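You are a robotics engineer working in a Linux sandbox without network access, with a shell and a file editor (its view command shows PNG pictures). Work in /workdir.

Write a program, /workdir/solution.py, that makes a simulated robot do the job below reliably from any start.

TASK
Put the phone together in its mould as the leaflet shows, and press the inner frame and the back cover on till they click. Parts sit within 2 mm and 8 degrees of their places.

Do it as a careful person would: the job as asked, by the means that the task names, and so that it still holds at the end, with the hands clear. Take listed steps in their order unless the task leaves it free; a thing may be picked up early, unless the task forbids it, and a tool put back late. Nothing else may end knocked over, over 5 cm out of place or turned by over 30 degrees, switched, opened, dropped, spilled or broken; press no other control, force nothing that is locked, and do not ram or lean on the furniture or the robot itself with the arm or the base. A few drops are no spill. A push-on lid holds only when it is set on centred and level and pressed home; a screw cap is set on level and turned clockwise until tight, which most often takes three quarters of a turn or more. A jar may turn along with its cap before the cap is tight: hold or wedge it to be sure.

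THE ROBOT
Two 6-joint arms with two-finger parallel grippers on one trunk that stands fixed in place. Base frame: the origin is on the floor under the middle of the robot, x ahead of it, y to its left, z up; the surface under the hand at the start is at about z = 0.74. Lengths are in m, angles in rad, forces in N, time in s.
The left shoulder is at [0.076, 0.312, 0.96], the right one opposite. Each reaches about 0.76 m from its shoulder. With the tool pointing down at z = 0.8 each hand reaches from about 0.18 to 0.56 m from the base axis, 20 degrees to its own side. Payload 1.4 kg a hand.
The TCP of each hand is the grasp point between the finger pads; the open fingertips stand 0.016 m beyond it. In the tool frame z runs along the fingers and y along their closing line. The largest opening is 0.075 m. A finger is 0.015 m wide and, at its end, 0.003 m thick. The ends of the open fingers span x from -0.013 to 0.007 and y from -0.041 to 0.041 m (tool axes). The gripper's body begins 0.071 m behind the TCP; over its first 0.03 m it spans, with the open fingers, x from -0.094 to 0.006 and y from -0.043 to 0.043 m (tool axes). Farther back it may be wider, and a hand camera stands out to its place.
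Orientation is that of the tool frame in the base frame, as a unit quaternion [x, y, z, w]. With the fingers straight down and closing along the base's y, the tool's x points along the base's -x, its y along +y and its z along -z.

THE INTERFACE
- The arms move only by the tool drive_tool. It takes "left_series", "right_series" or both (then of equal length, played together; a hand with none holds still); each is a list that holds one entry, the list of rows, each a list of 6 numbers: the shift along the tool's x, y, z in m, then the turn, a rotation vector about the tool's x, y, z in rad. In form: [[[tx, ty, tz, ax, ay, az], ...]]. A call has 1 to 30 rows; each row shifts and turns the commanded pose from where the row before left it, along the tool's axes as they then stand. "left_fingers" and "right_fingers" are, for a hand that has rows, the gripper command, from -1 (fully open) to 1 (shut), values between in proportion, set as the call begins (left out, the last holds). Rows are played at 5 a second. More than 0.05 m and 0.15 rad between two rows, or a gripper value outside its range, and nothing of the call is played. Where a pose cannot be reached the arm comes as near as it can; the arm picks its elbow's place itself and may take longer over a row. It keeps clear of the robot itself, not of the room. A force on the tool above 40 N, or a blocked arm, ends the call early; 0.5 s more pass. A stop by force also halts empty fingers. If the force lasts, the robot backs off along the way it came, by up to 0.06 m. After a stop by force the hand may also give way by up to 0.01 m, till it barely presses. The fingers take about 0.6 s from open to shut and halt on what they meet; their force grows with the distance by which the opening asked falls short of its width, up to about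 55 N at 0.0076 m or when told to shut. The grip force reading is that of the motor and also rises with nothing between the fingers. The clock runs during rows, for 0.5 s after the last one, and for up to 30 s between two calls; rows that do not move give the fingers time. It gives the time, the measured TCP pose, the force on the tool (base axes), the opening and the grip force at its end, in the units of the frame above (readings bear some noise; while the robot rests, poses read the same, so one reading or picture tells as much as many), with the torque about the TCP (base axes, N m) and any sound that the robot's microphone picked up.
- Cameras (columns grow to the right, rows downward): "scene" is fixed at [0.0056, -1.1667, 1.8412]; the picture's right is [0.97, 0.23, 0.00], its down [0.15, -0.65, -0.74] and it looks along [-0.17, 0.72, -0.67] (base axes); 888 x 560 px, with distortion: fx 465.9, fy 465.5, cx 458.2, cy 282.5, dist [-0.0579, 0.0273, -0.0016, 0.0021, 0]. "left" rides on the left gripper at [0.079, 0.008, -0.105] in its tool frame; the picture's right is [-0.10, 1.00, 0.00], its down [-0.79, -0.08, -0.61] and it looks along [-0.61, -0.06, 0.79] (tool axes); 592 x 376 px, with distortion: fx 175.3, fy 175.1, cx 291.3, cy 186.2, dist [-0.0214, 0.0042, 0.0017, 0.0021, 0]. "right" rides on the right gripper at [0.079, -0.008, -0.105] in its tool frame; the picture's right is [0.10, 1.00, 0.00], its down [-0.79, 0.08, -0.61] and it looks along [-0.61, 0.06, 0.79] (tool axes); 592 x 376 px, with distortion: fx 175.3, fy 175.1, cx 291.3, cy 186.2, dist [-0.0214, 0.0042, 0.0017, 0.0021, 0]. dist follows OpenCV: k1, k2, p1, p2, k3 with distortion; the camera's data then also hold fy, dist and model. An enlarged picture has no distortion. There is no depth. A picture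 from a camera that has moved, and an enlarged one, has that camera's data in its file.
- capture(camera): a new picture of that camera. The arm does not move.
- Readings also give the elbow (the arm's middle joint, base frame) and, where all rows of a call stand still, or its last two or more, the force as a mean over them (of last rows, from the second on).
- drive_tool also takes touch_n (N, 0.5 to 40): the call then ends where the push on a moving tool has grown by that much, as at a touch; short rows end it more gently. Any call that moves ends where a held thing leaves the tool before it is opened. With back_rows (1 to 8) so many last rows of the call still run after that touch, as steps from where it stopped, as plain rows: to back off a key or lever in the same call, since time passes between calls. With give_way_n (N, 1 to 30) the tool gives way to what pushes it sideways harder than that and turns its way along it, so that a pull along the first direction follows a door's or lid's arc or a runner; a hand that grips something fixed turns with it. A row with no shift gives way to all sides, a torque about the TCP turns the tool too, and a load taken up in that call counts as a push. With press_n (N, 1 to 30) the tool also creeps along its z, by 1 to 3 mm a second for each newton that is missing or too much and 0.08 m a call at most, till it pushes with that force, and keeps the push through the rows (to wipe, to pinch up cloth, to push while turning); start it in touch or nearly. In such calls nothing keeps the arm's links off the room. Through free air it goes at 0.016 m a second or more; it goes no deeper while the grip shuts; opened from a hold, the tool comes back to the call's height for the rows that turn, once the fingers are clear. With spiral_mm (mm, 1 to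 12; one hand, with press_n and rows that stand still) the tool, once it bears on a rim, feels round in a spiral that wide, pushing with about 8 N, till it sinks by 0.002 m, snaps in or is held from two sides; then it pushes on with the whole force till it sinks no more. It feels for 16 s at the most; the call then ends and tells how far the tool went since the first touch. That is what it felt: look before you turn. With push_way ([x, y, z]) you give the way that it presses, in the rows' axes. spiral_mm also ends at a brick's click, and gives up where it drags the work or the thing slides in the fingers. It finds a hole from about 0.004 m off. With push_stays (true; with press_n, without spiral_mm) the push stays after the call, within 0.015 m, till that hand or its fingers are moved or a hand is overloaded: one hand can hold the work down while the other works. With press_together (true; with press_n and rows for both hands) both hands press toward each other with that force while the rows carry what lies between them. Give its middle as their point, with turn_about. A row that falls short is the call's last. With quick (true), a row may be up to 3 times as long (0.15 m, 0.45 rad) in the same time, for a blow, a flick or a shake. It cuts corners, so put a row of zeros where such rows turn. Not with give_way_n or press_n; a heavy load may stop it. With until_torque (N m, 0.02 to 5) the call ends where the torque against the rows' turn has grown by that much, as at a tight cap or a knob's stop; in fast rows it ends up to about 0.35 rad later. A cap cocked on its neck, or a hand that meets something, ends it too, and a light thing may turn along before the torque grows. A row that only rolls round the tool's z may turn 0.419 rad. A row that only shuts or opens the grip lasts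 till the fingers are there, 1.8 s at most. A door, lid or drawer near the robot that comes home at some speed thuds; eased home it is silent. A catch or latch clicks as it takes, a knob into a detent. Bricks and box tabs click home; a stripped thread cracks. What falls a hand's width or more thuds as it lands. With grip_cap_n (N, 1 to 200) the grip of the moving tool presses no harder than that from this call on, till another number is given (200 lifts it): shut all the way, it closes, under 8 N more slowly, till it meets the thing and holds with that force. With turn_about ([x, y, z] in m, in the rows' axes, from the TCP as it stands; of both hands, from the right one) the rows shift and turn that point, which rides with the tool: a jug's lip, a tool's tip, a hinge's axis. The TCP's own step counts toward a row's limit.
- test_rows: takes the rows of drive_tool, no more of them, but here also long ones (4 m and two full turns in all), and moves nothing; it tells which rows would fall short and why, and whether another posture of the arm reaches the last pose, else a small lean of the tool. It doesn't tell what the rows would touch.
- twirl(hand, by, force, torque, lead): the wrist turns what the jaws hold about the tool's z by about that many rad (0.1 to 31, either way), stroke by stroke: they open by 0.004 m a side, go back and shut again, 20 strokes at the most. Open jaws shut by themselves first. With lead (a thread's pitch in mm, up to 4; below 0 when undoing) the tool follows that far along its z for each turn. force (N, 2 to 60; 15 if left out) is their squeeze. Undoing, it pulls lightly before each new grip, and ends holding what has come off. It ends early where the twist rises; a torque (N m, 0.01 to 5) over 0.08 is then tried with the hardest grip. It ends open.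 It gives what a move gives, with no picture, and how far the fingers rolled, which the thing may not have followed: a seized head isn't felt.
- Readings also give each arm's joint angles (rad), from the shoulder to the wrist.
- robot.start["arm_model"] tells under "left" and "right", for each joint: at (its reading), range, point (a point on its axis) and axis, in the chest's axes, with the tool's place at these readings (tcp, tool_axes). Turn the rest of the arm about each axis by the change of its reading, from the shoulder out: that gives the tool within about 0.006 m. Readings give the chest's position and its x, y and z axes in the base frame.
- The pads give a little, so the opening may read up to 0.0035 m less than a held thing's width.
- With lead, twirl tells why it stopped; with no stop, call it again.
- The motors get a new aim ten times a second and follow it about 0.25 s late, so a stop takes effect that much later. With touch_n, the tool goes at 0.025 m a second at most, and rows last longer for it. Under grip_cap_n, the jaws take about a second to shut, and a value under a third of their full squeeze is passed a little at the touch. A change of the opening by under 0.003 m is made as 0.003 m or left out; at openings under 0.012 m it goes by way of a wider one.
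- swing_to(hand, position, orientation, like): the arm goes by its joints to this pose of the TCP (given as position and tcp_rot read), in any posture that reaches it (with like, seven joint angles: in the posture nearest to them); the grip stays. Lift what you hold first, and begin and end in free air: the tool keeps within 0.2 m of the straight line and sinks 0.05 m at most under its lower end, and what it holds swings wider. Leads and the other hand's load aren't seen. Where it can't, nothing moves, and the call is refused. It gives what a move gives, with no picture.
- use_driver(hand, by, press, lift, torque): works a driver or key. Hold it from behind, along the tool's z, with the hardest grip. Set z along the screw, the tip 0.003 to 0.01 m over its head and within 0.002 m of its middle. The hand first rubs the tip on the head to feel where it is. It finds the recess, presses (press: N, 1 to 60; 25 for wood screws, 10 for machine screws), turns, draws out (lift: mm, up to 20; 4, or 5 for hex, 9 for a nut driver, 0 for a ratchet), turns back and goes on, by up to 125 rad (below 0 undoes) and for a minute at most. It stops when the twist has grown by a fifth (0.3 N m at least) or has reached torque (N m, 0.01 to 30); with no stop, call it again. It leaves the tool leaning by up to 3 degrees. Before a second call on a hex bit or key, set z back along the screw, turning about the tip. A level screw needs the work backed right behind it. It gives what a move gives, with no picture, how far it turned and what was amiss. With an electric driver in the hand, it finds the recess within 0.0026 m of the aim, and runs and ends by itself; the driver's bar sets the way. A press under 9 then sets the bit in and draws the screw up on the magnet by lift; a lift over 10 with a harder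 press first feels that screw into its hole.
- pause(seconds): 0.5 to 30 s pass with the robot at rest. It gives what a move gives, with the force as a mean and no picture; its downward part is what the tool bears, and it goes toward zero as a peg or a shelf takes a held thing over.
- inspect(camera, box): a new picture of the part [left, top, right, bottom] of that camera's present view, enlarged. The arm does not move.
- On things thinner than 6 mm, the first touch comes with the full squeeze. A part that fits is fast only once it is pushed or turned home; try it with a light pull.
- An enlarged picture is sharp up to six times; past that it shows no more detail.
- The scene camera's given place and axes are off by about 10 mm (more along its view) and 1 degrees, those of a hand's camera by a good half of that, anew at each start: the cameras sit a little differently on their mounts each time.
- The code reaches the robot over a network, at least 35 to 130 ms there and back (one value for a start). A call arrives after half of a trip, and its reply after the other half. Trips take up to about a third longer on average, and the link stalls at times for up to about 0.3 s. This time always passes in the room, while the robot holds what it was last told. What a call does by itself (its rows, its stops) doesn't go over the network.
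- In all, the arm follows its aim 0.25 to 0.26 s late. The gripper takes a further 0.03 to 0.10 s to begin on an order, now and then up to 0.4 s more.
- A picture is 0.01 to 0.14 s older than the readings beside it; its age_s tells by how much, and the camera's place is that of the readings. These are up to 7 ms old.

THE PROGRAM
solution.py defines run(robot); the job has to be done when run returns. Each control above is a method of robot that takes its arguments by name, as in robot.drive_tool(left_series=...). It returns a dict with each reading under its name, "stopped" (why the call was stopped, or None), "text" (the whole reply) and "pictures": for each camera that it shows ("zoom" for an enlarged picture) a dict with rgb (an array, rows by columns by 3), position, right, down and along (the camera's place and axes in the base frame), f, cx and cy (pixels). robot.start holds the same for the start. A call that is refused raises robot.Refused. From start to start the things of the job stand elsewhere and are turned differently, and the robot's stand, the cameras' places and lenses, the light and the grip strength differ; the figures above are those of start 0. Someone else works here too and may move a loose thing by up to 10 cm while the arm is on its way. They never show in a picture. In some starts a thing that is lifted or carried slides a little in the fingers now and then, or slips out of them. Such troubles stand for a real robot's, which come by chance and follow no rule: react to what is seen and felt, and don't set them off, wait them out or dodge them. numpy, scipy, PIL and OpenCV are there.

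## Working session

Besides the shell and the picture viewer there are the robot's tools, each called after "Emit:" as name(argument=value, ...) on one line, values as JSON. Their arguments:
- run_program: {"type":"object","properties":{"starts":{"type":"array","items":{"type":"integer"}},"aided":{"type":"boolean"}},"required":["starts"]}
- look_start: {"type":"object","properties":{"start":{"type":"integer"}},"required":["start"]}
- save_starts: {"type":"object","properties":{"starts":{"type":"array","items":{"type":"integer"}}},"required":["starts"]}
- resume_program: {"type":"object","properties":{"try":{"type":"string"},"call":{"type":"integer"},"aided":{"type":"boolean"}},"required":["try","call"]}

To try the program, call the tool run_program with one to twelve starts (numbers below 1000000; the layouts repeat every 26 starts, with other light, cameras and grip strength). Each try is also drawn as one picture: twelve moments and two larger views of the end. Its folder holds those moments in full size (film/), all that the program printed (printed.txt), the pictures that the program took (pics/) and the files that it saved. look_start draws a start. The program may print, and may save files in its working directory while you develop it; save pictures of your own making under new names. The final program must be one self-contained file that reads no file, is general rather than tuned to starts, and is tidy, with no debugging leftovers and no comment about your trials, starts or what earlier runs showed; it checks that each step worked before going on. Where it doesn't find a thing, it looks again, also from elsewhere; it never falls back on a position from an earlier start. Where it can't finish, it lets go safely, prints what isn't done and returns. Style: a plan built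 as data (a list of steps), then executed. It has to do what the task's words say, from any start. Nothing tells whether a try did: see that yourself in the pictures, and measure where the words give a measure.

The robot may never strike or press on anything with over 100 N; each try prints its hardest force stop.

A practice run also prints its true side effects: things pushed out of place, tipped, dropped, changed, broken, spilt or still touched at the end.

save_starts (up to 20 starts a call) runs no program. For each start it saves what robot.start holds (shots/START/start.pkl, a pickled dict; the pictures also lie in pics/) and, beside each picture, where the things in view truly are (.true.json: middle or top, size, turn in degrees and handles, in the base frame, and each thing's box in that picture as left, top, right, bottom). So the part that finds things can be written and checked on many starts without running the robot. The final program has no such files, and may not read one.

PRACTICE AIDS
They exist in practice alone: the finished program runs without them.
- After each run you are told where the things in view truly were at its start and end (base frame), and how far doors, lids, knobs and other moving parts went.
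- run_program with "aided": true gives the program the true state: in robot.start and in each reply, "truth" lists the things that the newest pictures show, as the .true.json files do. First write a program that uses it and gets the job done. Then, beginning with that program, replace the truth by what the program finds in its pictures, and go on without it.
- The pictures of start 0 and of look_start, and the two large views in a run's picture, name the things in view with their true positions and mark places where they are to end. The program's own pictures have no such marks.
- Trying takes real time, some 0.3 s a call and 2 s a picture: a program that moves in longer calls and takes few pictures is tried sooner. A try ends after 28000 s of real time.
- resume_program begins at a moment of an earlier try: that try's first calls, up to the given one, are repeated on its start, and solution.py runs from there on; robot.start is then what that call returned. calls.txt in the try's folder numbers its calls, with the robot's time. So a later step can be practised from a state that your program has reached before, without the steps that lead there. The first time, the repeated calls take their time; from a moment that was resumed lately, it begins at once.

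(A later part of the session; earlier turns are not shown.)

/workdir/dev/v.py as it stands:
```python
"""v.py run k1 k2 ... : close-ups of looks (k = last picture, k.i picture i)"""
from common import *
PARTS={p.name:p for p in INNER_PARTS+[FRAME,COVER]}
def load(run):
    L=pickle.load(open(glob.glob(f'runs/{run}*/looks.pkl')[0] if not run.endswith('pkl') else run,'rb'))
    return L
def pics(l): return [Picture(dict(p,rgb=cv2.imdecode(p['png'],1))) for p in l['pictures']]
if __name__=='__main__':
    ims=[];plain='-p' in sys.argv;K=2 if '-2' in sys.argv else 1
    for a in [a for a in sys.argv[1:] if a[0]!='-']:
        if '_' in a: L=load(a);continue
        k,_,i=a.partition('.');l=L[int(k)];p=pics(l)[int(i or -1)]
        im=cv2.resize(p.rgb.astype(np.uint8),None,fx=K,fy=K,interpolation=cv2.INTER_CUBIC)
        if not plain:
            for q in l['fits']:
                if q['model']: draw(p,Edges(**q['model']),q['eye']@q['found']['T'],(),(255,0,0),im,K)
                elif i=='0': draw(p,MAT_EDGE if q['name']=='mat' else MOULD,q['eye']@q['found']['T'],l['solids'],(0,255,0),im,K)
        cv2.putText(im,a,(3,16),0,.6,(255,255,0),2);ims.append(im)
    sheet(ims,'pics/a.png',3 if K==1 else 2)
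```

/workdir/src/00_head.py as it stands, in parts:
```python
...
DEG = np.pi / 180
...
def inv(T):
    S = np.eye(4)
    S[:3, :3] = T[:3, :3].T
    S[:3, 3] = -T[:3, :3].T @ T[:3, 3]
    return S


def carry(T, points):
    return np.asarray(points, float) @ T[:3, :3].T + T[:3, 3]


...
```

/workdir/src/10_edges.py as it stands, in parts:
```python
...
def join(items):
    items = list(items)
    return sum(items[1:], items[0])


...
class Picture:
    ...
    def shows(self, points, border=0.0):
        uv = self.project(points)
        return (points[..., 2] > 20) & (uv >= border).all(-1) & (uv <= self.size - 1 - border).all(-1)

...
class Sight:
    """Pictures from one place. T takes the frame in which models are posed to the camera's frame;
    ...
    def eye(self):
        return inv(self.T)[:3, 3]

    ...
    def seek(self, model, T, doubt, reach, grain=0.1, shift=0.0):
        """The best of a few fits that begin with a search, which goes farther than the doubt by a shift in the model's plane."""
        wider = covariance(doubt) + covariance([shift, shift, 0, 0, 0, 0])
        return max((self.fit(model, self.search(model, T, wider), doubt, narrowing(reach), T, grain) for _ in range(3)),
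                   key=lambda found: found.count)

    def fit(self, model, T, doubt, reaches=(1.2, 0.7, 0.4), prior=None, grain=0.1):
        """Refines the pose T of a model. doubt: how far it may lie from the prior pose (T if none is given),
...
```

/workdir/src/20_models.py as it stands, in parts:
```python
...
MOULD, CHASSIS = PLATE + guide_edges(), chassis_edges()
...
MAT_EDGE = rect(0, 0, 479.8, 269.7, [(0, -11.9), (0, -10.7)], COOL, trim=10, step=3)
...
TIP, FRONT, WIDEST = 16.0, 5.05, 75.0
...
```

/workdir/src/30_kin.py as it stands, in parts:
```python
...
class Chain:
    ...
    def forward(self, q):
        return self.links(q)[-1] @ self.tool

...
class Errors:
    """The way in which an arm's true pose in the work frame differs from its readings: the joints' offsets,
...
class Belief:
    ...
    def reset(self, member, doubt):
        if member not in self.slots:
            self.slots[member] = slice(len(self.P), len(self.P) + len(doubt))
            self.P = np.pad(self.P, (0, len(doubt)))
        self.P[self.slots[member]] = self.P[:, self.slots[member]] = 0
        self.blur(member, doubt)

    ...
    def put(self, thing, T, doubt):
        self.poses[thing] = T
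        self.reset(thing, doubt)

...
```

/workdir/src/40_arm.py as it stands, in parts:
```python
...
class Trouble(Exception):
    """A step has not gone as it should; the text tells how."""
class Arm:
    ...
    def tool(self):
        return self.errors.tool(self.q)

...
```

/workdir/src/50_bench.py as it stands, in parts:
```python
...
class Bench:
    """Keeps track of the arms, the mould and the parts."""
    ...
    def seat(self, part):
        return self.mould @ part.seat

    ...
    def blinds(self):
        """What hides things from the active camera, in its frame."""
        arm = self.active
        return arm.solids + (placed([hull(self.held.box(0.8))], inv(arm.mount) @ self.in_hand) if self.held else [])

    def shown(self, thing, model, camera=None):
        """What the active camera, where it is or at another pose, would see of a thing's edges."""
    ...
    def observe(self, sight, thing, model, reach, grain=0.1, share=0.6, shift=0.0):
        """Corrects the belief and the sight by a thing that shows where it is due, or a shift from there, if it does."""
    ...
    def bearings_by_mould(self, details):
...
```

```bash
cd /workdir; grep "TOUCH\|acquire\|TROUBLE\|SKIP\|Trace" runs/028_*/log.txt | cut -c10-190
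```

```text
start0/log.txt:acquire left [-0.40 1.98 2.07 -0.07 0.52 0.02] [467.07 85.45 753.55 -0.00 -0.00 -90.42] c 10
start0/log.txt:acquire right [-3.12 3.98 -7.06 0.16 0.32 -0.35] [462.30 84.40 753.10 -0.00 -0.00 -91.83] c 29
start0/log.txt:SKIP floor
start0/log.txt:TROUBLE the mat was not made out c 44
start0/log.txt:SKIP floor
start0/log.txt:TOUCH left floor before 0.47 pushed -0.64 seen 0.43 lowest 0.41
start0/log.txt:TOUCH left mat before 0.26 pushed -0.36 seen -0.15 lowest -0.18
start0/log.txt:TOUCH left floor before 0.76 pushed -0.20 seen 0.34 lowest 0.30
start17/log.txt:acquire right [2.95 0.53 -9.20 -0.09 -0.27 -0.45] [468.58 -11.83 753.91 0.00 0.00 -87.83] c 10
start17/log.txt:acquire left [1.98 -3.37 2.45 0.36 0.50 -0.38] [465.90 -10.94 754.45 -0.00 -0.00 -90.29] c 23
start17/log.txt:TOUCH right floor before 0.60 pushed -0.32 seen 0.25 lowest 0.22
start17/log.txt:TOUCH right mat before 0.37 pushed -0.47 seen 0.01 lowest -0.02
start17/log.txt:TOUCH right floor before 0.81 pushed -1.02 seen 0.33 lowest 0.32
start17/log.txt:TOUCH left floor before 0.67 pushed -0.52 seen 0.18 lowest -0.01
start17/log.txt:TOUCH left mat before -0.56 pushed -1.09 seen -0.08 lowest -0.13
start17/log.txt:TOUCH left floor before 0.56 pushed -0.52 seen 0.20 lowest 0.15
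start24/log.txt:acquire right [-0.02 3.38 -2.76 0.70 -0.00 -0.24] [463.48 -62.41 752.85 0.00 0.00 -86.17] c 10
start24/log.txt:acquire left [0.34 3.43 -10.06 0.58 0.42 -0.40] [463.48 -62.41 753.48 -0.00 -0.00 -90.22] c 23
start24/log.txt:TOUCH right floor before 0.03 pushed -0.75 seen 0.07 lowest 0.05
start24/log.txt:TOUCH right mat before -0.27 pushed -0.75 seen -0.06 lowest -0.11
start24/log.txt:TOUCH right floor before 0.41 pushed -0.90 seen 0.20 lowest 0.10
start24/log.txt:SKIP floor
start24/log.txt:TOUCH left mat before 0.28 pushed -0.94 seen -0.23 lowest -0.30
start24/log.txt:SKIP floor
start4/log.txt:acquire right [-1.47 3.48 13.94 0.25 0.31 0.04] [417.30 -64.51 753.59 0.00 0.00 -87.79] c 10
start4/log.txt:acquire left [-3.29 3.10 12.91 0.22 -0.10 0.41] [426.19 -65.35 754.59 -0.00 -0.00 -90.44] c 23
start4/log.txt:TOUCH right floor before 0.32 pushed -0.23 seen 0.49 lowest 0.43
start4/log.txt:TOUCH right mat before 0.46 pushed 0.12 seen 0.41 lowest 0.40
start4/log.txt:TOUCH right floor before 0.83 pushed -0.14 seen 0.71 lowest 0.66
start4/log.txt:TROUBLE the left arm cannot reach [ -8. -20.  26.] c 74
start4/log.txt:TOUCH left mat before 0.64 pushed 0.21 seen 0.21 lowest 0.15
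start4/log.txt:TROUBLE the mould is not where it was c 90
start5/log.txt:acquire right [0.12 -3.65 1.16 0.21 0.07 0.26] [406.92 -8.45 752.44 0.00 0.00 -83.61] c 10
start5/log.txt:acquire left [-1.87 5.61 3.00 0.51 -0.04 0.61] [418.59 -17.43 753.28 -0.00 -0.00 -90.25] c 23
start5/log.txt:TOUCH right floor before 0.76 pushed -0.39 seen 0.51 lowest 0.48
start5/log.txt:TOUCH right mat before 0.38 pushed -0.21 seen 0.39 lowest 0.38
start5/log.txt:TOUCH right floor before 0.43 pushed -0.42 seen 0.63 lowest 0.60
start5/log.txt:TOUCH left floor before 0.21 pushed -0.74 seen 0.22 lowest 0.20
start5/log.txt:TOUCH left mat before 0.52 pushed -0.01 seen -0.10 lowest -0.13
start5/log.txt:TOUCH left floor before 0.74 pushed -0.78 seen 0.32 lowest 0.29
start8/log.txt:acquire right [-4.15 0.14 -0.65 0.27 -0.16 0.27] [421.96 -13.66 754.15 0.00 0.00 -87.28] c 10
start8/log.txt:acquire left [-0.38 2.51 -10.71 -0.14 -0.04 0.01] [408.83 -16.28 753.52 0.00 0.00 -87.74] c 23
start8/log.txt:TOUCH right floor before 0.69 pushed -0.65 seen 0.04 lowest 0.00
start8/log.txt:TOUCH right mat before -0.13 pushed -0.54 seen -0.11 lowest -0.12
start8/log.txt:TOUCH right floor before 0.16 pushed -0.62 seen 0.18 lowest 0.18
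start8/log.txt:TOUCH left floor before 0.13 pushed -0.95 seen 0.41 lowest 0.37
start8/log.txt:TOUCH left mat before 0.20 pushed -0.20 seen 0.14 lowest 0.10
start8/log.txt:TOUCH left floor before 0.60 pushed -0.74 seen 0.31 lowest 0.28
```

```bash
cd /workdir && grep -v "^cand" runs/028_start0/log.txt | cut -c1-200 | head -20;  grep -v "^cand" runs/028_start4/log.txt | cut -c1-200 | tail -12; python3 dev/v.py 028_start0 3.0 4.0 028_start4 15.0 16.0
```

```text
  AIM right c 0
  AIM left c 1
acquire left [-0.40 1.98 2.07 -0.07 0.52 0.02] [467.07 85.45 753.55 -0.00 -0.00 -90.42] c 10
  L0l t15 c16 tip [-18.4 -35.  149.7] d [-0.  -0.1 -0.3] mat 0.91/316 mat 0.94/324 !rul 0.65/40 
MOULD True [-0.04 -19.71 0.00 0.00 0.00 0.03]
  L1l t19 c22 tip [-145.5  -26.5  148.5] d [ 0.3 -3.1  0.1] all 0.93/670 mat 0.96/391 mou 0.92/290 rul 1.00/89 
acquire right [-3.12 3.98 -7.06 0.16 0.32 -0.35] [462.30 84.40 753.10 -0.00 -0.00 -91.83] c 29
  L2r t33 c35 tip [166.7 -40.5 149.1] d [ 0.8 -2.5  0.6] all 0.90/562 mat 0.98/385 mou 0.83/196 rul 0.96/85 
SKIP floor
  L3r t57 c38 tip [144.3 -42.7  20.5] d [ 2.5  1.1 -1.2] all 0.92/559 mat 1.00/263 mou 1.00/20 +++++++rul 0.91/59 
  L4r t63 c41 tip [139.2 -45.7  -7. ] d [-1.1  0.1 -0.2] all 0.85/467 mat 1.00/225 +++++-rul 1.00/55 
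TROUBLE the mat was not made out c 44
  L5r t67 c44 tip [137.3 -45.3 -11. ] d [0. 0. 0.] !all 0.39/200 
SKIP floor
  L6l t82 c50 tip [ -9.9 -23.2  19.2] d [-1.7 -0.4 -0.7] mou 0.95/273 cha 0.84/629 !mat 0.00/0 
  L7l t87 c53 tip [ -7.4 -20.6   2.5] d [-0.2 -0.4 -0.7] mou 0.95/254 cha 0.80/584 !mat 0.00/0 
  L8l t90 c56 tip [ -7.1 -20.5   2.4] d [-0.1  0.6  1.1] mou 0.95/252 cha 0.80/590 !mat 0.00/0 
TOUCH left floor before 0.47 pushed -0.64 seen 0.43 lowest 0.41
  L9l t100 c61 tip [-139.7  -43.6   20.6] d [0.8 0.6 0.5] all 0.84/425 mat 1.00/209 mou 0.83/30 +-++rul 0.73/52 MOULD MOVED 0.7
  L10l t105 c64 tip [-139.6  -45.6   -8.2] d [ 0.9  0.5 -0.5] all 0.86/374 mat 1.00/173 ++++rul 0.80/48 
  L10r t107 c64 tip [ -7.9 -20.2   5.5] d [-0.8 -0.5  0.1] mou 0.95/159 cha 0.95/587 mat 1.00/83 
  L11r t110 c67 tip [ -9.  -19.9   2.7] d [0.1 0.7 0.9] mou 0.93/141 cha 0.67/407 mat 1.00/83 
TOUCH right floor before 0.83 pushed -0.14 seen 0.71 lowest 0.66
  L12l t128 c74 tip [-13.  -25.4  12.9] d [-3.1 -2.7 -3.1] mou 0.85/241 cha 0.86/631 !mat 0.00/0 MOULD MOVED 1.0
TROUBLE the left arm cannot reach [ -8. -20.  26.] c 74
  L13l t138 c79 tip [-138.8  -44.7   23.5] d [0.8 0.8 0.7] all 0.83/427 mat 1.00/200 !mou 0.00/0 ++++rul 0.85/61 
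  L14l t143 c82 tip [-140.3  -44.1   -6.6] d [-0.3  0.7  0.1] all 0.89/375 mat 1.00/161 ++++rul 0.89/57 
  L15l t147 c85 tip [-139.6  -43.1   -9.8] d [-1.2  0.3 -0. ] all 0.77/313 mat 0.78/118 ++++rul 0.88/56 
TOUCH left mat before 0.64 pushed 0.21 seen 0.21 lowest 0.15
TROUBLE the mould is not where it was c 90
  L16l t156 c90 tip [ -7.7 -19.4  21.7] d [0. 0. 0.] !mou 0.53/109 
END calls 92 cpu 27.09
```

```bash
cd /workdir && python3 dev/v.py 028_start0 4.0 5.0 028_start4 12.0 16.0 -2
```

```text
(no output)
```

View /workdir/pics/a.png

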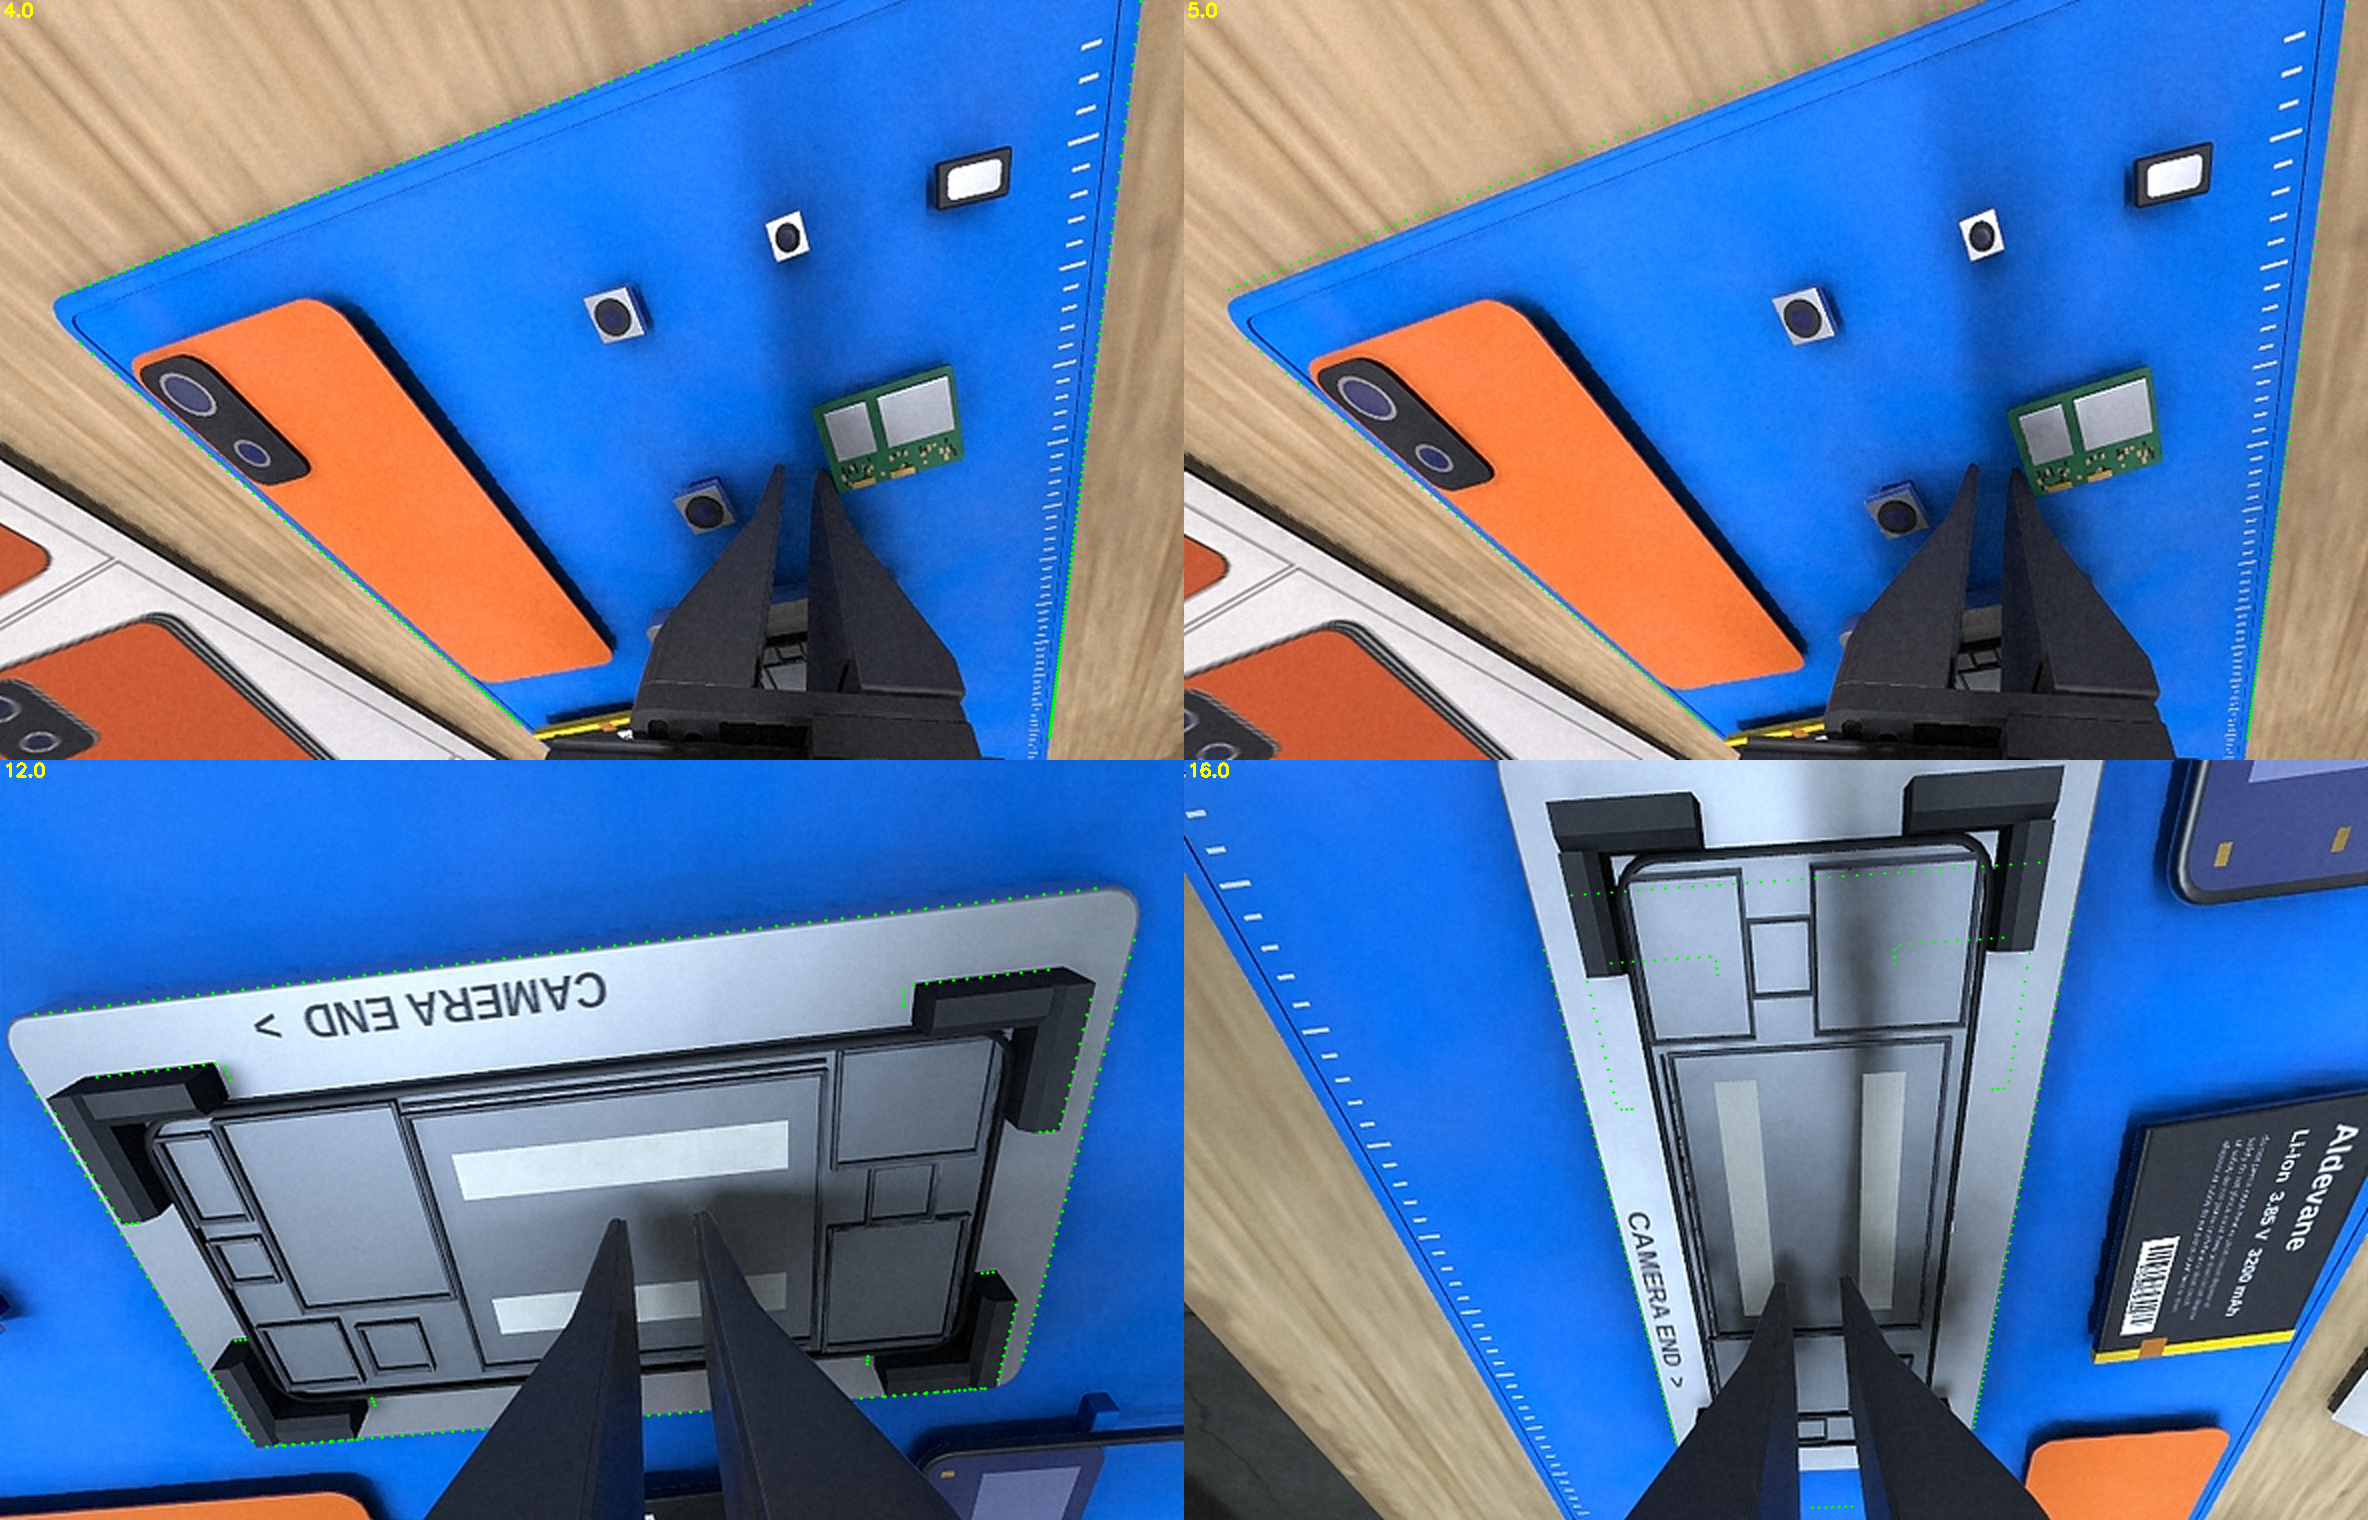

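```bash
cd /workdir && cat > dev/k7.py <<'E'
"""offline test of the bearings by the mould on stored looks with disturbed beliefs"""
from v import *
import io,copy
class Fake:
    def __init__(s,st): s.start=st
    def swing_to(s,**k): return s.start
rng=np.random.default_rng(0)
SD=.3
def A(self, details):
    model = self.shown("mould", MOULD)
    sight = self.sight(carry(self.mould, model.corners[:, 0]), details)
    if not self.observe(sight, "mould", model, 2, share=0.55, shift=2): raise Trouble("x")
    self.observe(sight, "mould", self.shown("mould", CHASSIS), 0.7, share=0.5)
    self.observe(sight, "mat", self.shown("mat", MAT_EDGE), 1, 0.5, 0.7)
    return sight
def B(self, details):
    model = self.shown("mould", MOULD+CHASSIS)
    sight = self.sight(carry(self.mould, model.corners[:, 0]), details)
    if not self.observe(sight, "mould", model, 1, share=0.5, shift=2): raise Trouble("x")
    self.observe(sight, "mat", self.shown("mat", MAT_EDGE), 1, 0.5, 0.7)
    return sight
def C(self, details):
    model = self.shown("mould", MOULD)
    sight = self.sight(carry(self.mould, model.corners[:, 0]), details)
    if not self.observe(sight, "mould", model, 2, grain=0.4, share=0.55, shift=2): raise Trouble("x")
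    self.observe(sight, "mould", self.shown("mould", MOULD+CHASSIS), 0.8, share=0.5, shift=0.4)
    self.observe(sight, "mat", self.shown("mat", MAT_EDGE), 1, 0.5, 0.7)
    return sight
def D(self, details):
    model = self.shown("mould", MOULD)
    sight = self.sight(carry(self.mould, model.corners[:, 0]), details)
    if not self.observe(sight, "mould", model, 2, grain=0.8, share=0.55, shift=2): raise Trouble("x")
    self.observe(sight, "mould", self.shown("mould", MOULD+CHASSIS), 0.8, share=0.5, shift=0.2)
    self.observe(sight, "mat", self.shown("mat", MAT_EDGE), 1, 0.5, 0.7)
    return sight
def S(self,details): return Bench.bearings_by_mould(self,details)
if __name__=='__main__':
  V={v:globals()[v] for v in sys.argv[1]};tot={v:[] for v in V};tt={v:0 for v in V}
  for run in [a for a in sys.argv[2:] if a[0]!='-']:
    L=load(run);s=int(run.split('start')[1]);st=pickle.load(open(f'shots/{s%26}/start.pkl','rb'))
    Bench.find_mats=lambda self:[np.eye(4)]
    seen=set()
    for k,l in enumerate(L):
        if 'tool' not in l or not l['fits'] or l['fits'][0]['name']!='mould' or not l['fits'][0]['ok']: continue
        tip=carry(l['tool'],(0,0,TIP));key=(l['side'],l['held'],len(l['fitted']))+tuple((tip/(20,20,30)).round())
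        if key in seen: continue
        seen.add(key);out={v:[] for v in V};P=pics(l)
        for rep in range(3):
          e=rng.normal(0,SD*DEG,6)
          for v in V:
            b=Bench(Fake(st));arm=b.active=b.arms[l['side']=='left'];arm.q=l['q'];arm.mount=l['mount'];arm.opening=l['opening']
            arm.errors=Errors(arm.chain,arm.chain.forward(arm.q)@inv(l['tool']))
            b.belief.reset(arm,np.r_[[SD*DEG]*6,np.zeros(6),[.1*DEG]*2,.1,.1,.1,0]);arm.errors.x[:6]=e
            b.belief.put('mould',l['mould'],[.3,.3,0,0,0,.002]);b.mould_known=True
            b.fitted={PARTS[n] for n in l['fitted']};PARTS_=PARTS;PARTS=list(PARTS.values())
            if l['held']: b.held=PARTS_[l['held']];b.in_hand=l['in_hand']
            b.sight=lambda pts,d: Sight(P,inv(arm.tool@arm.mount),b.blinds())
            t=time.time()
            try:
                sight=V[v](b,[]);tt[v]+=time.time()-t
                f=sight.fit(b.shown('mould',MOULD+CHASSIS),b.mould,[1e-4]*3+[1e-6]*3,(.45,))
                offs=[]
                for p in b.fitted:
                    if p.proud or any(q.proud for q in b.fitted): continue
                    b.poses[p]=b.seat(p);m=b.shown(p,p.marks)
                    if len(m.cues)>.6*len(p.marks.cues) and P[-1].shows(carry(sight.T@b.seat(p),[(0,0,2)]))[0]:
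                        g=sight.seek(m,b.seat(p),[.8,.8,.01,1e-4,1e-4,.02 if p.symmetry else 1e-4],.8)
                        if g.share>.7: offs.append(np.abs((inv(b.seat(p))@g.T)[:2,3]).max())
                out[v].append((f.count,carry(inv(b.mould),arm.tip),max(offs+[0])))
            except Trouble: out[v].append((0,np.full(3,99.),9))
            PARTS=PARTS_
        best=max((o for v in V for o in out[v]),key=lambda o:o[0])
        for v in V: tot[v]+=[(*np.abs(o[1]-best[1]),o[2]) for o in out[v]]
        if '-v' in sys.argv or any(np.abs(o[1]-best[1]).max()>.5 or o[2]>.8 for v in V for o in out[v]):
            print(run[4:],k,tip.round(),l['held'],' | '.join(v+' '+' '.join('%d:%.1f/%.1f'%(o[0],np.abs(o[1]-best[1]).max(),o[2]) for o in out[v]) for v in V))
  for v in V:
    t=np.array(tot[v]);print(v,len(t),'>.3',(t>.3).sum(0),'>.5',(t>.5).sum(0),'>.8',(t>.8).sum(0),'cpu %.2f'%(tt[v]/len(t)))
E
time python3 dev/k7.py ABCD 027_start5
```

```text
start5 37 [ 52. -31.  20.] logic board A 648:0.0/0.0 648:0.0/0.0 651:0.0/0.0 | B 650:0.0/0.0 648:0.0/0.0 649:0.0/0.0 | C 651:0.0/0.0 648:0.0/0.0 650:0.0/0.0 | D 649:0.0/0.0 0:109.6/9.0 651:0.0/0.0
start5 40 [ 49. -30.  21.] None A 873:0.0/0.2 874:0.0/0.2 875:0.0/0.2 | B 873:0.0/0.2 875:0.0/0.2 875:0.0/0.2 | C 873:0.0/0.2 875:0.0/0.2 876:0.0/0.2 | D 0:108.9/9.0 875:0.0/0.2 0:108.9/9.0
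start5 41 [-21. -29.  22.] None A 918:0.0/0.1 914:0.1/0.1 917:0.1/0.1 | B 913:0.1/0.1 916:0.1/0.1 917:0.1/0.1 | C 914:0.1/0.1 916:0.1/0.1 916:0.1/0.1 | D 913:0.1/0.1 917:0.1/0.1 0:120.1/9.0
start5 46 [-64.  -4.  24.] charging board A 527:0.1/0.0 529:0.0/0.0 529:0.0/0.0 | B 526:0.1/0.0 529:0.0/0.0 529:0.0/0.0 | C 527:0.1/0.0 529:0.0/0.0 529:0.0/0.0 | D 0:162.8/9.0 0:162.8/9.0 0:162.8/9.0
start5 47 [-65.  -5.  11.] charging board A 449:0.0/0.0 454:0.0/0.0 452:0.0/0.0 | B 451:0.1/0.0 453:0.1/0.0 454:0.1/0.0 | C 454:0.1/0.0 454:0.1/0.0 453:0.1/0.0 | D 0:164.0/9.0 452:0.1/0.0 454:0.1/0.0
start5 50 [-65.  -6.  19.] None A 825:0.0/0.3 828:0.0/0.3 829:0.0/0.3 | B 808:0.1/0.3 801:0.1/0.3 800:0.1/0.3 | C 813:0.1/0.3 803:0.1/0.3 805:0.0/0.3 | D 811:0.1/0.3 801:0.1/0.3 0:164.5/9.0
start5 53 [-60.  -3.  14.] None A 385:0.0/0.2 388:0.0/0.2 398:0.0/0.2 | B 387:0.0/0.2 393:0.0/0.2 401:0.0/0.2 | C 385:0.0/0.2 390:0.0/0.2 397:0.0/0.2 | D 387:0.0/0.2 0:158.7/9.0 0:158.7/9.0
start5 62 [65.  2. 20.] large camera A 550:0.1/0.0 549:0.0/0.0 549:0.1/0.0 | B 552:0.0/0.0 549:0.0/0.0 510:0.1/0.0 | C 549:0.0/0.0 551:0.0/0.0 549:0.1/0.0 | D 551:0.0/0.0 551:0.0/0.0 0:78.7/9.0
start5 63 [61. -1.  9.] large camera A 556:0.1/0.1 523:0.1/0.2 536:0.1/0.1 | B 553:0.0/0.1 557:0.1/0.1 559:0.0/0.1 | C 558:0.0/0.1 552:0.1/0.1 549:0.0/0.1 | D 555:0.0/0.1 555:0.1/0.1 0:89.5/9.0
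start5 65 [61.  2. 21.] None A 532:0.1/0.4 534:0.1/0.4 529:0.1/0.4 | B 540:0.1/0.3 533:0.1/0.3 554:0.0/0.3 | C 544:0.0/0.3 542:0.1/0.4 549:0.0/0.3 | D 544:0.1/0.3 539:0.1/0.3 0:77.8/9.0
start5 66 [130.   2.  23.] None A 372:0.0/0.3 367:0.1/0.4 370:0.1/0.4 | B 360:0.1/0.3 347:0.2/0.3 330:0.4/0.3 | C 0:77.1/9.0 363:0.1/0.3 334:0.3/0.3 | D 0:77.1/9.0 350:0.1/0.3 328:0.4/0.3
start5 71 [45.  1. 21.] small camera A 414:0.1/0.5 343:0.5/0.7 359:0.3/0.7 | B 406:0.2/0.4 407:0.3/0.5 417:0.0/0.5 | C 403:0.2/0.4 385:0.2/0.6 416:0.1/0.5 | D 404:0.2/0.4 412:0.2/0.5 0:78.7/9.0
start5 72 [46. -0.  8.] small camera A 348:0.4/0.6 352:0.4/0.6 352:0.4/0.6 | B 387:0.1/0.4 387:0.0/0.3 392:0.0/0.3 | C 376:0.3/0.5 385:0.0/0.3 385:0.0/0.3 | D 383:0.1/0.4 0:91.9/9.0 391:0.0/0.3
start5 74 [43.  3. 20.] None A 629:0.4/0.6 632:0.3/0.6 671:0.2/0.5 | B 665:0.7/0.3 664:0.8/0.3 663:0.6/0.3 | C 670:0.3/0.3 674:0.4/0.3 685:0.0/0.3 | D 0:79.7/9.0 662:0.7/0.3 669:0.5/0.3
start5 75 [-24.   3.  19.] None A 667:0.1/0.4 691:0.2/0.4 629:0.2/0.4 | B 686:0.3/0.3 722:0.2/0.3 679:0.4/0.3 | C 703:0.1/0.3 743:0.0/0.3 688:0.2/0.3 | D 685:0.3/0.3 700:0.2/0.3 0:124.0/9.0
start5 83 [ 68. -37.  21.] None A 684:0.1/0.6 660:0.2/0.6 681:0.1/0.6 | B 692:0.0/0.5 681:0.1/0.6 692:0.1/0.5 | C 685:0.0/0.5 674:0.2/0.6 685:0.1/0.5 | D 0:117.0/9.0 680:0.1/0.6 692:0.1/0.5
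start5 89 [ 69. -24.  20.] selfie camera A 319:0.3/0.6 320:0.3/0.6 335:0.2/0.5 | B 349:0.1/0.5 347:0.2/0.5 355:0.0/0.5 | C 352:0.2/0.5 351:0.1/0.5 348:0.0/0.6 | D 0:103.2/9.0 349:0.1/0.5 352:0.0/0.6
start5 90 [ 68. -23.  10.] selfie camera A 251:0.4/0.5 240:0.4/0.6 252:0.3/0.5 | B 233:0.2/0.4 246:0.2/0.4 259:0.0/0.4 | C 254:0.1/0.3 251:0.1/0.4 0:102.5/9.0 | D 241:0.2/0.4 0:102.5/9.0 0:102.5/9.0
start5 93 [ 68. -21.  21.] None A 618:0.5/0.5 610:0.5/0.7 597:0.6/0.7 | B 678:0.0/0.7 676:0.0/0.7 677:0.0/0.7 | C 669:0.2/0.7 676:0.2/0.7 675:0.2/0.7 | D 675:0.0/0.7 677:0.0/0.7 676:0.0/0.7
start5 94 [ -1. -21.  21.] None A 680:0.1/0.6 676:0.2/0.6 676:0.2/0.6 | B 772:0.0/0.3 741:0.1/0.4 770:0.0/0.3 | C 690:0.1/0.5 684:0.2/0.6 689:0.1/0.5 | D 761:0.0/0.4 0:100.7/9.0 701:0.1/0.4
start5 99 [-58. -23.  20.] motor A 375:0.4/0.0 530:0.4/0.0 521:0.4/0.0 | B 632:0.1/0.0 635:0.0/0.0 631:0.0/0.0 | C 635:0.1/0.0 636:0.0/0.0 632:0.1/0.0 | D 633:0.0/0.0 0:157.6/9.0 632:0.0/0.0
start5 100 [-59. -25.  12.] motor A 330:0.4/0.0 464:0.3/0.0 326:0.4/0.0 | B 568:0.1/0.0 571:0.2/0.0 572:0.2/0.0 | C 580:0.0/0.0 0:157.6/9.0 569:0.1/0.0 | D 0:157.6/9.0 0:157.6/9.0 571:0.2/0.0
start5 108 [-50. -40.  22.] loudspeaker A 466:0.0/0.4 469:0.0/0.4 464:0.1/0.4 | B 459:0.1/0.4 461:0.0/0.4 461:0.1/0.4 | C 463:0.1/0.4 459:0.0/0.4 463:0.1/0.4 | D 462:0.1/0.4 0:149.1/9.0 463:0.1/0.4
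start5 109 [-48. -41.  12.] loudspeaker A 428:0.0/0.4 428:0.0/0.4 423:0.1/0.4 | B 419:0.1/0.4 416:0.1/0.4 414:0.1/0.4 | C 425:0.0/0.4 423:0.0/0.4 420:0.1/0.4 | D 420:0.0/0.4 420:0.0/0.4 0:146.4/9.0
start5 112 [ 22. -41.  22.] None A 616:0.0/0.3 526:1.4/1.5 614:0.1/0.3 | B 619:0.0/0.3 615:0.1/0.3 614:0.1/0.3 | C 617:0.0/0.3 614:0.1/0.3 611:0.1/0.3 | D 617:0.0/0.3 614:0.1/0.3 0:120.5/9.0
start5 113 [-55. -43.  20.] None A 384:0.0/0.4 375:0.1/0.4 380:0.0/0.4 | B 378:0.1/0.4 375:0.1/0.5 379:0.1/0.5 | C 380:0.1/0.4 375:0.1/0.5 379:0.1/0.5 | D 377:0.1/0.5 0:153.0/9.0 379:0.1/0.5
start5 122 [ -9. -18.  19.] battery A 277:0.4/0.0 270:0.4/0.0 273:0.4/0.0 | B 283:0.4/0.0 283:0.0/0.0 285:0.0/0.0 | C 284:0.2/0.0 284:0.4/0.0 283:0.4/0.0 | D 278:0.2/0.0 282:0.2/0.0 0:106.9/9.0
start5 123 [-11. -20.  11.] battery A 283:0.1/0.2 280:0.1/0.2 275:0.1/0.3 | B 296:0.0/0.3 270:0.4/0.0 264:0.4/0.1 | C 291:0.0/0.3 287:0.1/0.3 288:0.1/0.3 | D 294:0.0/0.3 290:0.0/0.3 0:109.0/9.0
start5 125 [-12. -18.  22.] None A 333:0.7/1.1 326:0.7/1.0 319:0.7/1.0 | B 374:0.0/0.6 369:0.3/0.8 362:0.1/0.5 | C 359:0.6/1.0 364:0.5/1.0 347:0.4/0.9 | D 369:0.3/0.8 366:0.3/0.8 363:0.1/0.6
start5 126 [-74.  18.  25.] None A 238:0.0/0.6 238:0.1/0.6 235:0.0/0.6 | B 230:0.6/0.6 234:0.6/0.6 190:1.6/1.2 | C 239:0.0/0.6 227:0.4/0.6 237:0.0/0.6 | D 234:0.6/0.6 0:172.2/9.0 236:0.5/0.6
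start5 127 [ 10. -34.  59.] None A 395:0.1/0.6 391:0.1/0.6 381:0.1/0.6 | B 410:0.1/0.5 412:0.0/0.5 418:0.0/0.5 | C 413:0.0/0.5 413:0.0/0.5 412:0.0/0.5 | D 412:0.1/0.5 411:0.0/0.5 0:113.4/9.0
start5 134 [ -0. -20.  10.] inner frame A 195:0.1/0.0 201:0.0/0.0 201:0.1/0.0 | B 195:0.1/0.0 201:0.0/0.0 201:0.1/0.0 | C 196:0.1/0.0 201:0.0/0.0 201:0.1/0.0 | D 0:99.6/9.0 201:0.0/0.0 201:0.1/0.0
start5 138 [ 70. -16.  22.] None A 159:0.0/0.0 159:0.0/0.0 159:0.1/0.0 | B 159:0.0/0.0 159:0.0/0.0 159:0.1/0.0 | C 159:0.0/0.0 159:0.0/0.0 159:0.1/0.0 | D 0:95.8/9.0 159:0.0/0.0 159:0.1/0.0
start5 148 [ -2. -20.  14.] back cover A 192:0.1/0.0 194:0.0/0.0 193:0.0/0.0 | B 192:0.1/0.0 194:0.0/0.0 193:0.0/0.0 | C 192:0.1/0.0 193:0.0/0.0 193:0.0/0.0 | D 192:0.1/0.0 193:0.0/0.0 0:100.8/9.0
start5 152 [49. -1. 19.] None A 205:0.0/0.0 205:0.1/0.0 205:0.1/0.0 | B 201:0.0/0.0 199:0.1/0.0 203:0.1/0.0 | C 203:0.0/0.0 202:0.1/0.0 203:0.1/0.0 | D 0:80.5/9.0 199:0.1/0.0 202:0.1/0.0
start5 154 [48.  1. 15.] None A 201:0.0/0.0 201:0.0/0.0 199:0.1/0.0 | B 193:0.0/0.0 196:0.0/0.0 195:0.0/0.0 | C 198:0.0/0.0 196:0.0/0.0 197:0.0/0.0 | D 197:0.0/0.0 196:0.0/0.0 0:84.1/9.0
start5 156 [-15.  37.  23.] None A 259:0.0/0.0 251:0.3/0.0 246:0.4/0.0 | B 251:0.2/0.0 250:0.3/0.0 242:0.4/0.0 | C 256:0.1/0.0 251:0.3/0.0 241:0.4/0.0 | D 254:0.2/0.0 254:0.3/0.0 0:113.1/9.0
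start5 160 [59.  7. 20.] None A 216:0.0/0.0 210:0.0/0.0 216:0.0/0.0 | B 210:0.0/0.0 204:0.0/0.0 209:0.0/0.0 | C 213:0.0/0.0 203:0.1/0.0 210:0.0/0.0 | D 213:0.0/0.0 0:79.0/9.0 209:0.0/0.0
start5 164 [ -6. -21.  12.] None A 233:0.0/0.0 233:0.0/0.0 232:0.0/0.0 | B 233:0.0/0.0 233:0.0/0.0 232:0.0/0.0 | C 233:0.0/0.0 233:0.0/0.0 232:0.0/0.0 | D 233:0.0/0.0 0:104.2/9.0 232:0.0/0.0
A 165 >.3 [ 9 18 15 77] >.5 [ 4  0  3 38] >.8 [1 0 0 4] cpu 0.17
B 165 >.3 [ 9  0 13 66] >.5 [ 1  0  6 18] >.8 [1 0 0 2] cpu 0.17
C 165 >.3 [10  3  7 69] >.5 [ 5  3  3 28] >.8 [3 3 3 6] cpu 0.27
D 165 >.3 [47 43 49 94] >.5 [43 43 45 59] >.8 [43 43 43 45] cpu 0.21
real	3m6.873s
user	6m5.326s
sys	0m5.876s
```

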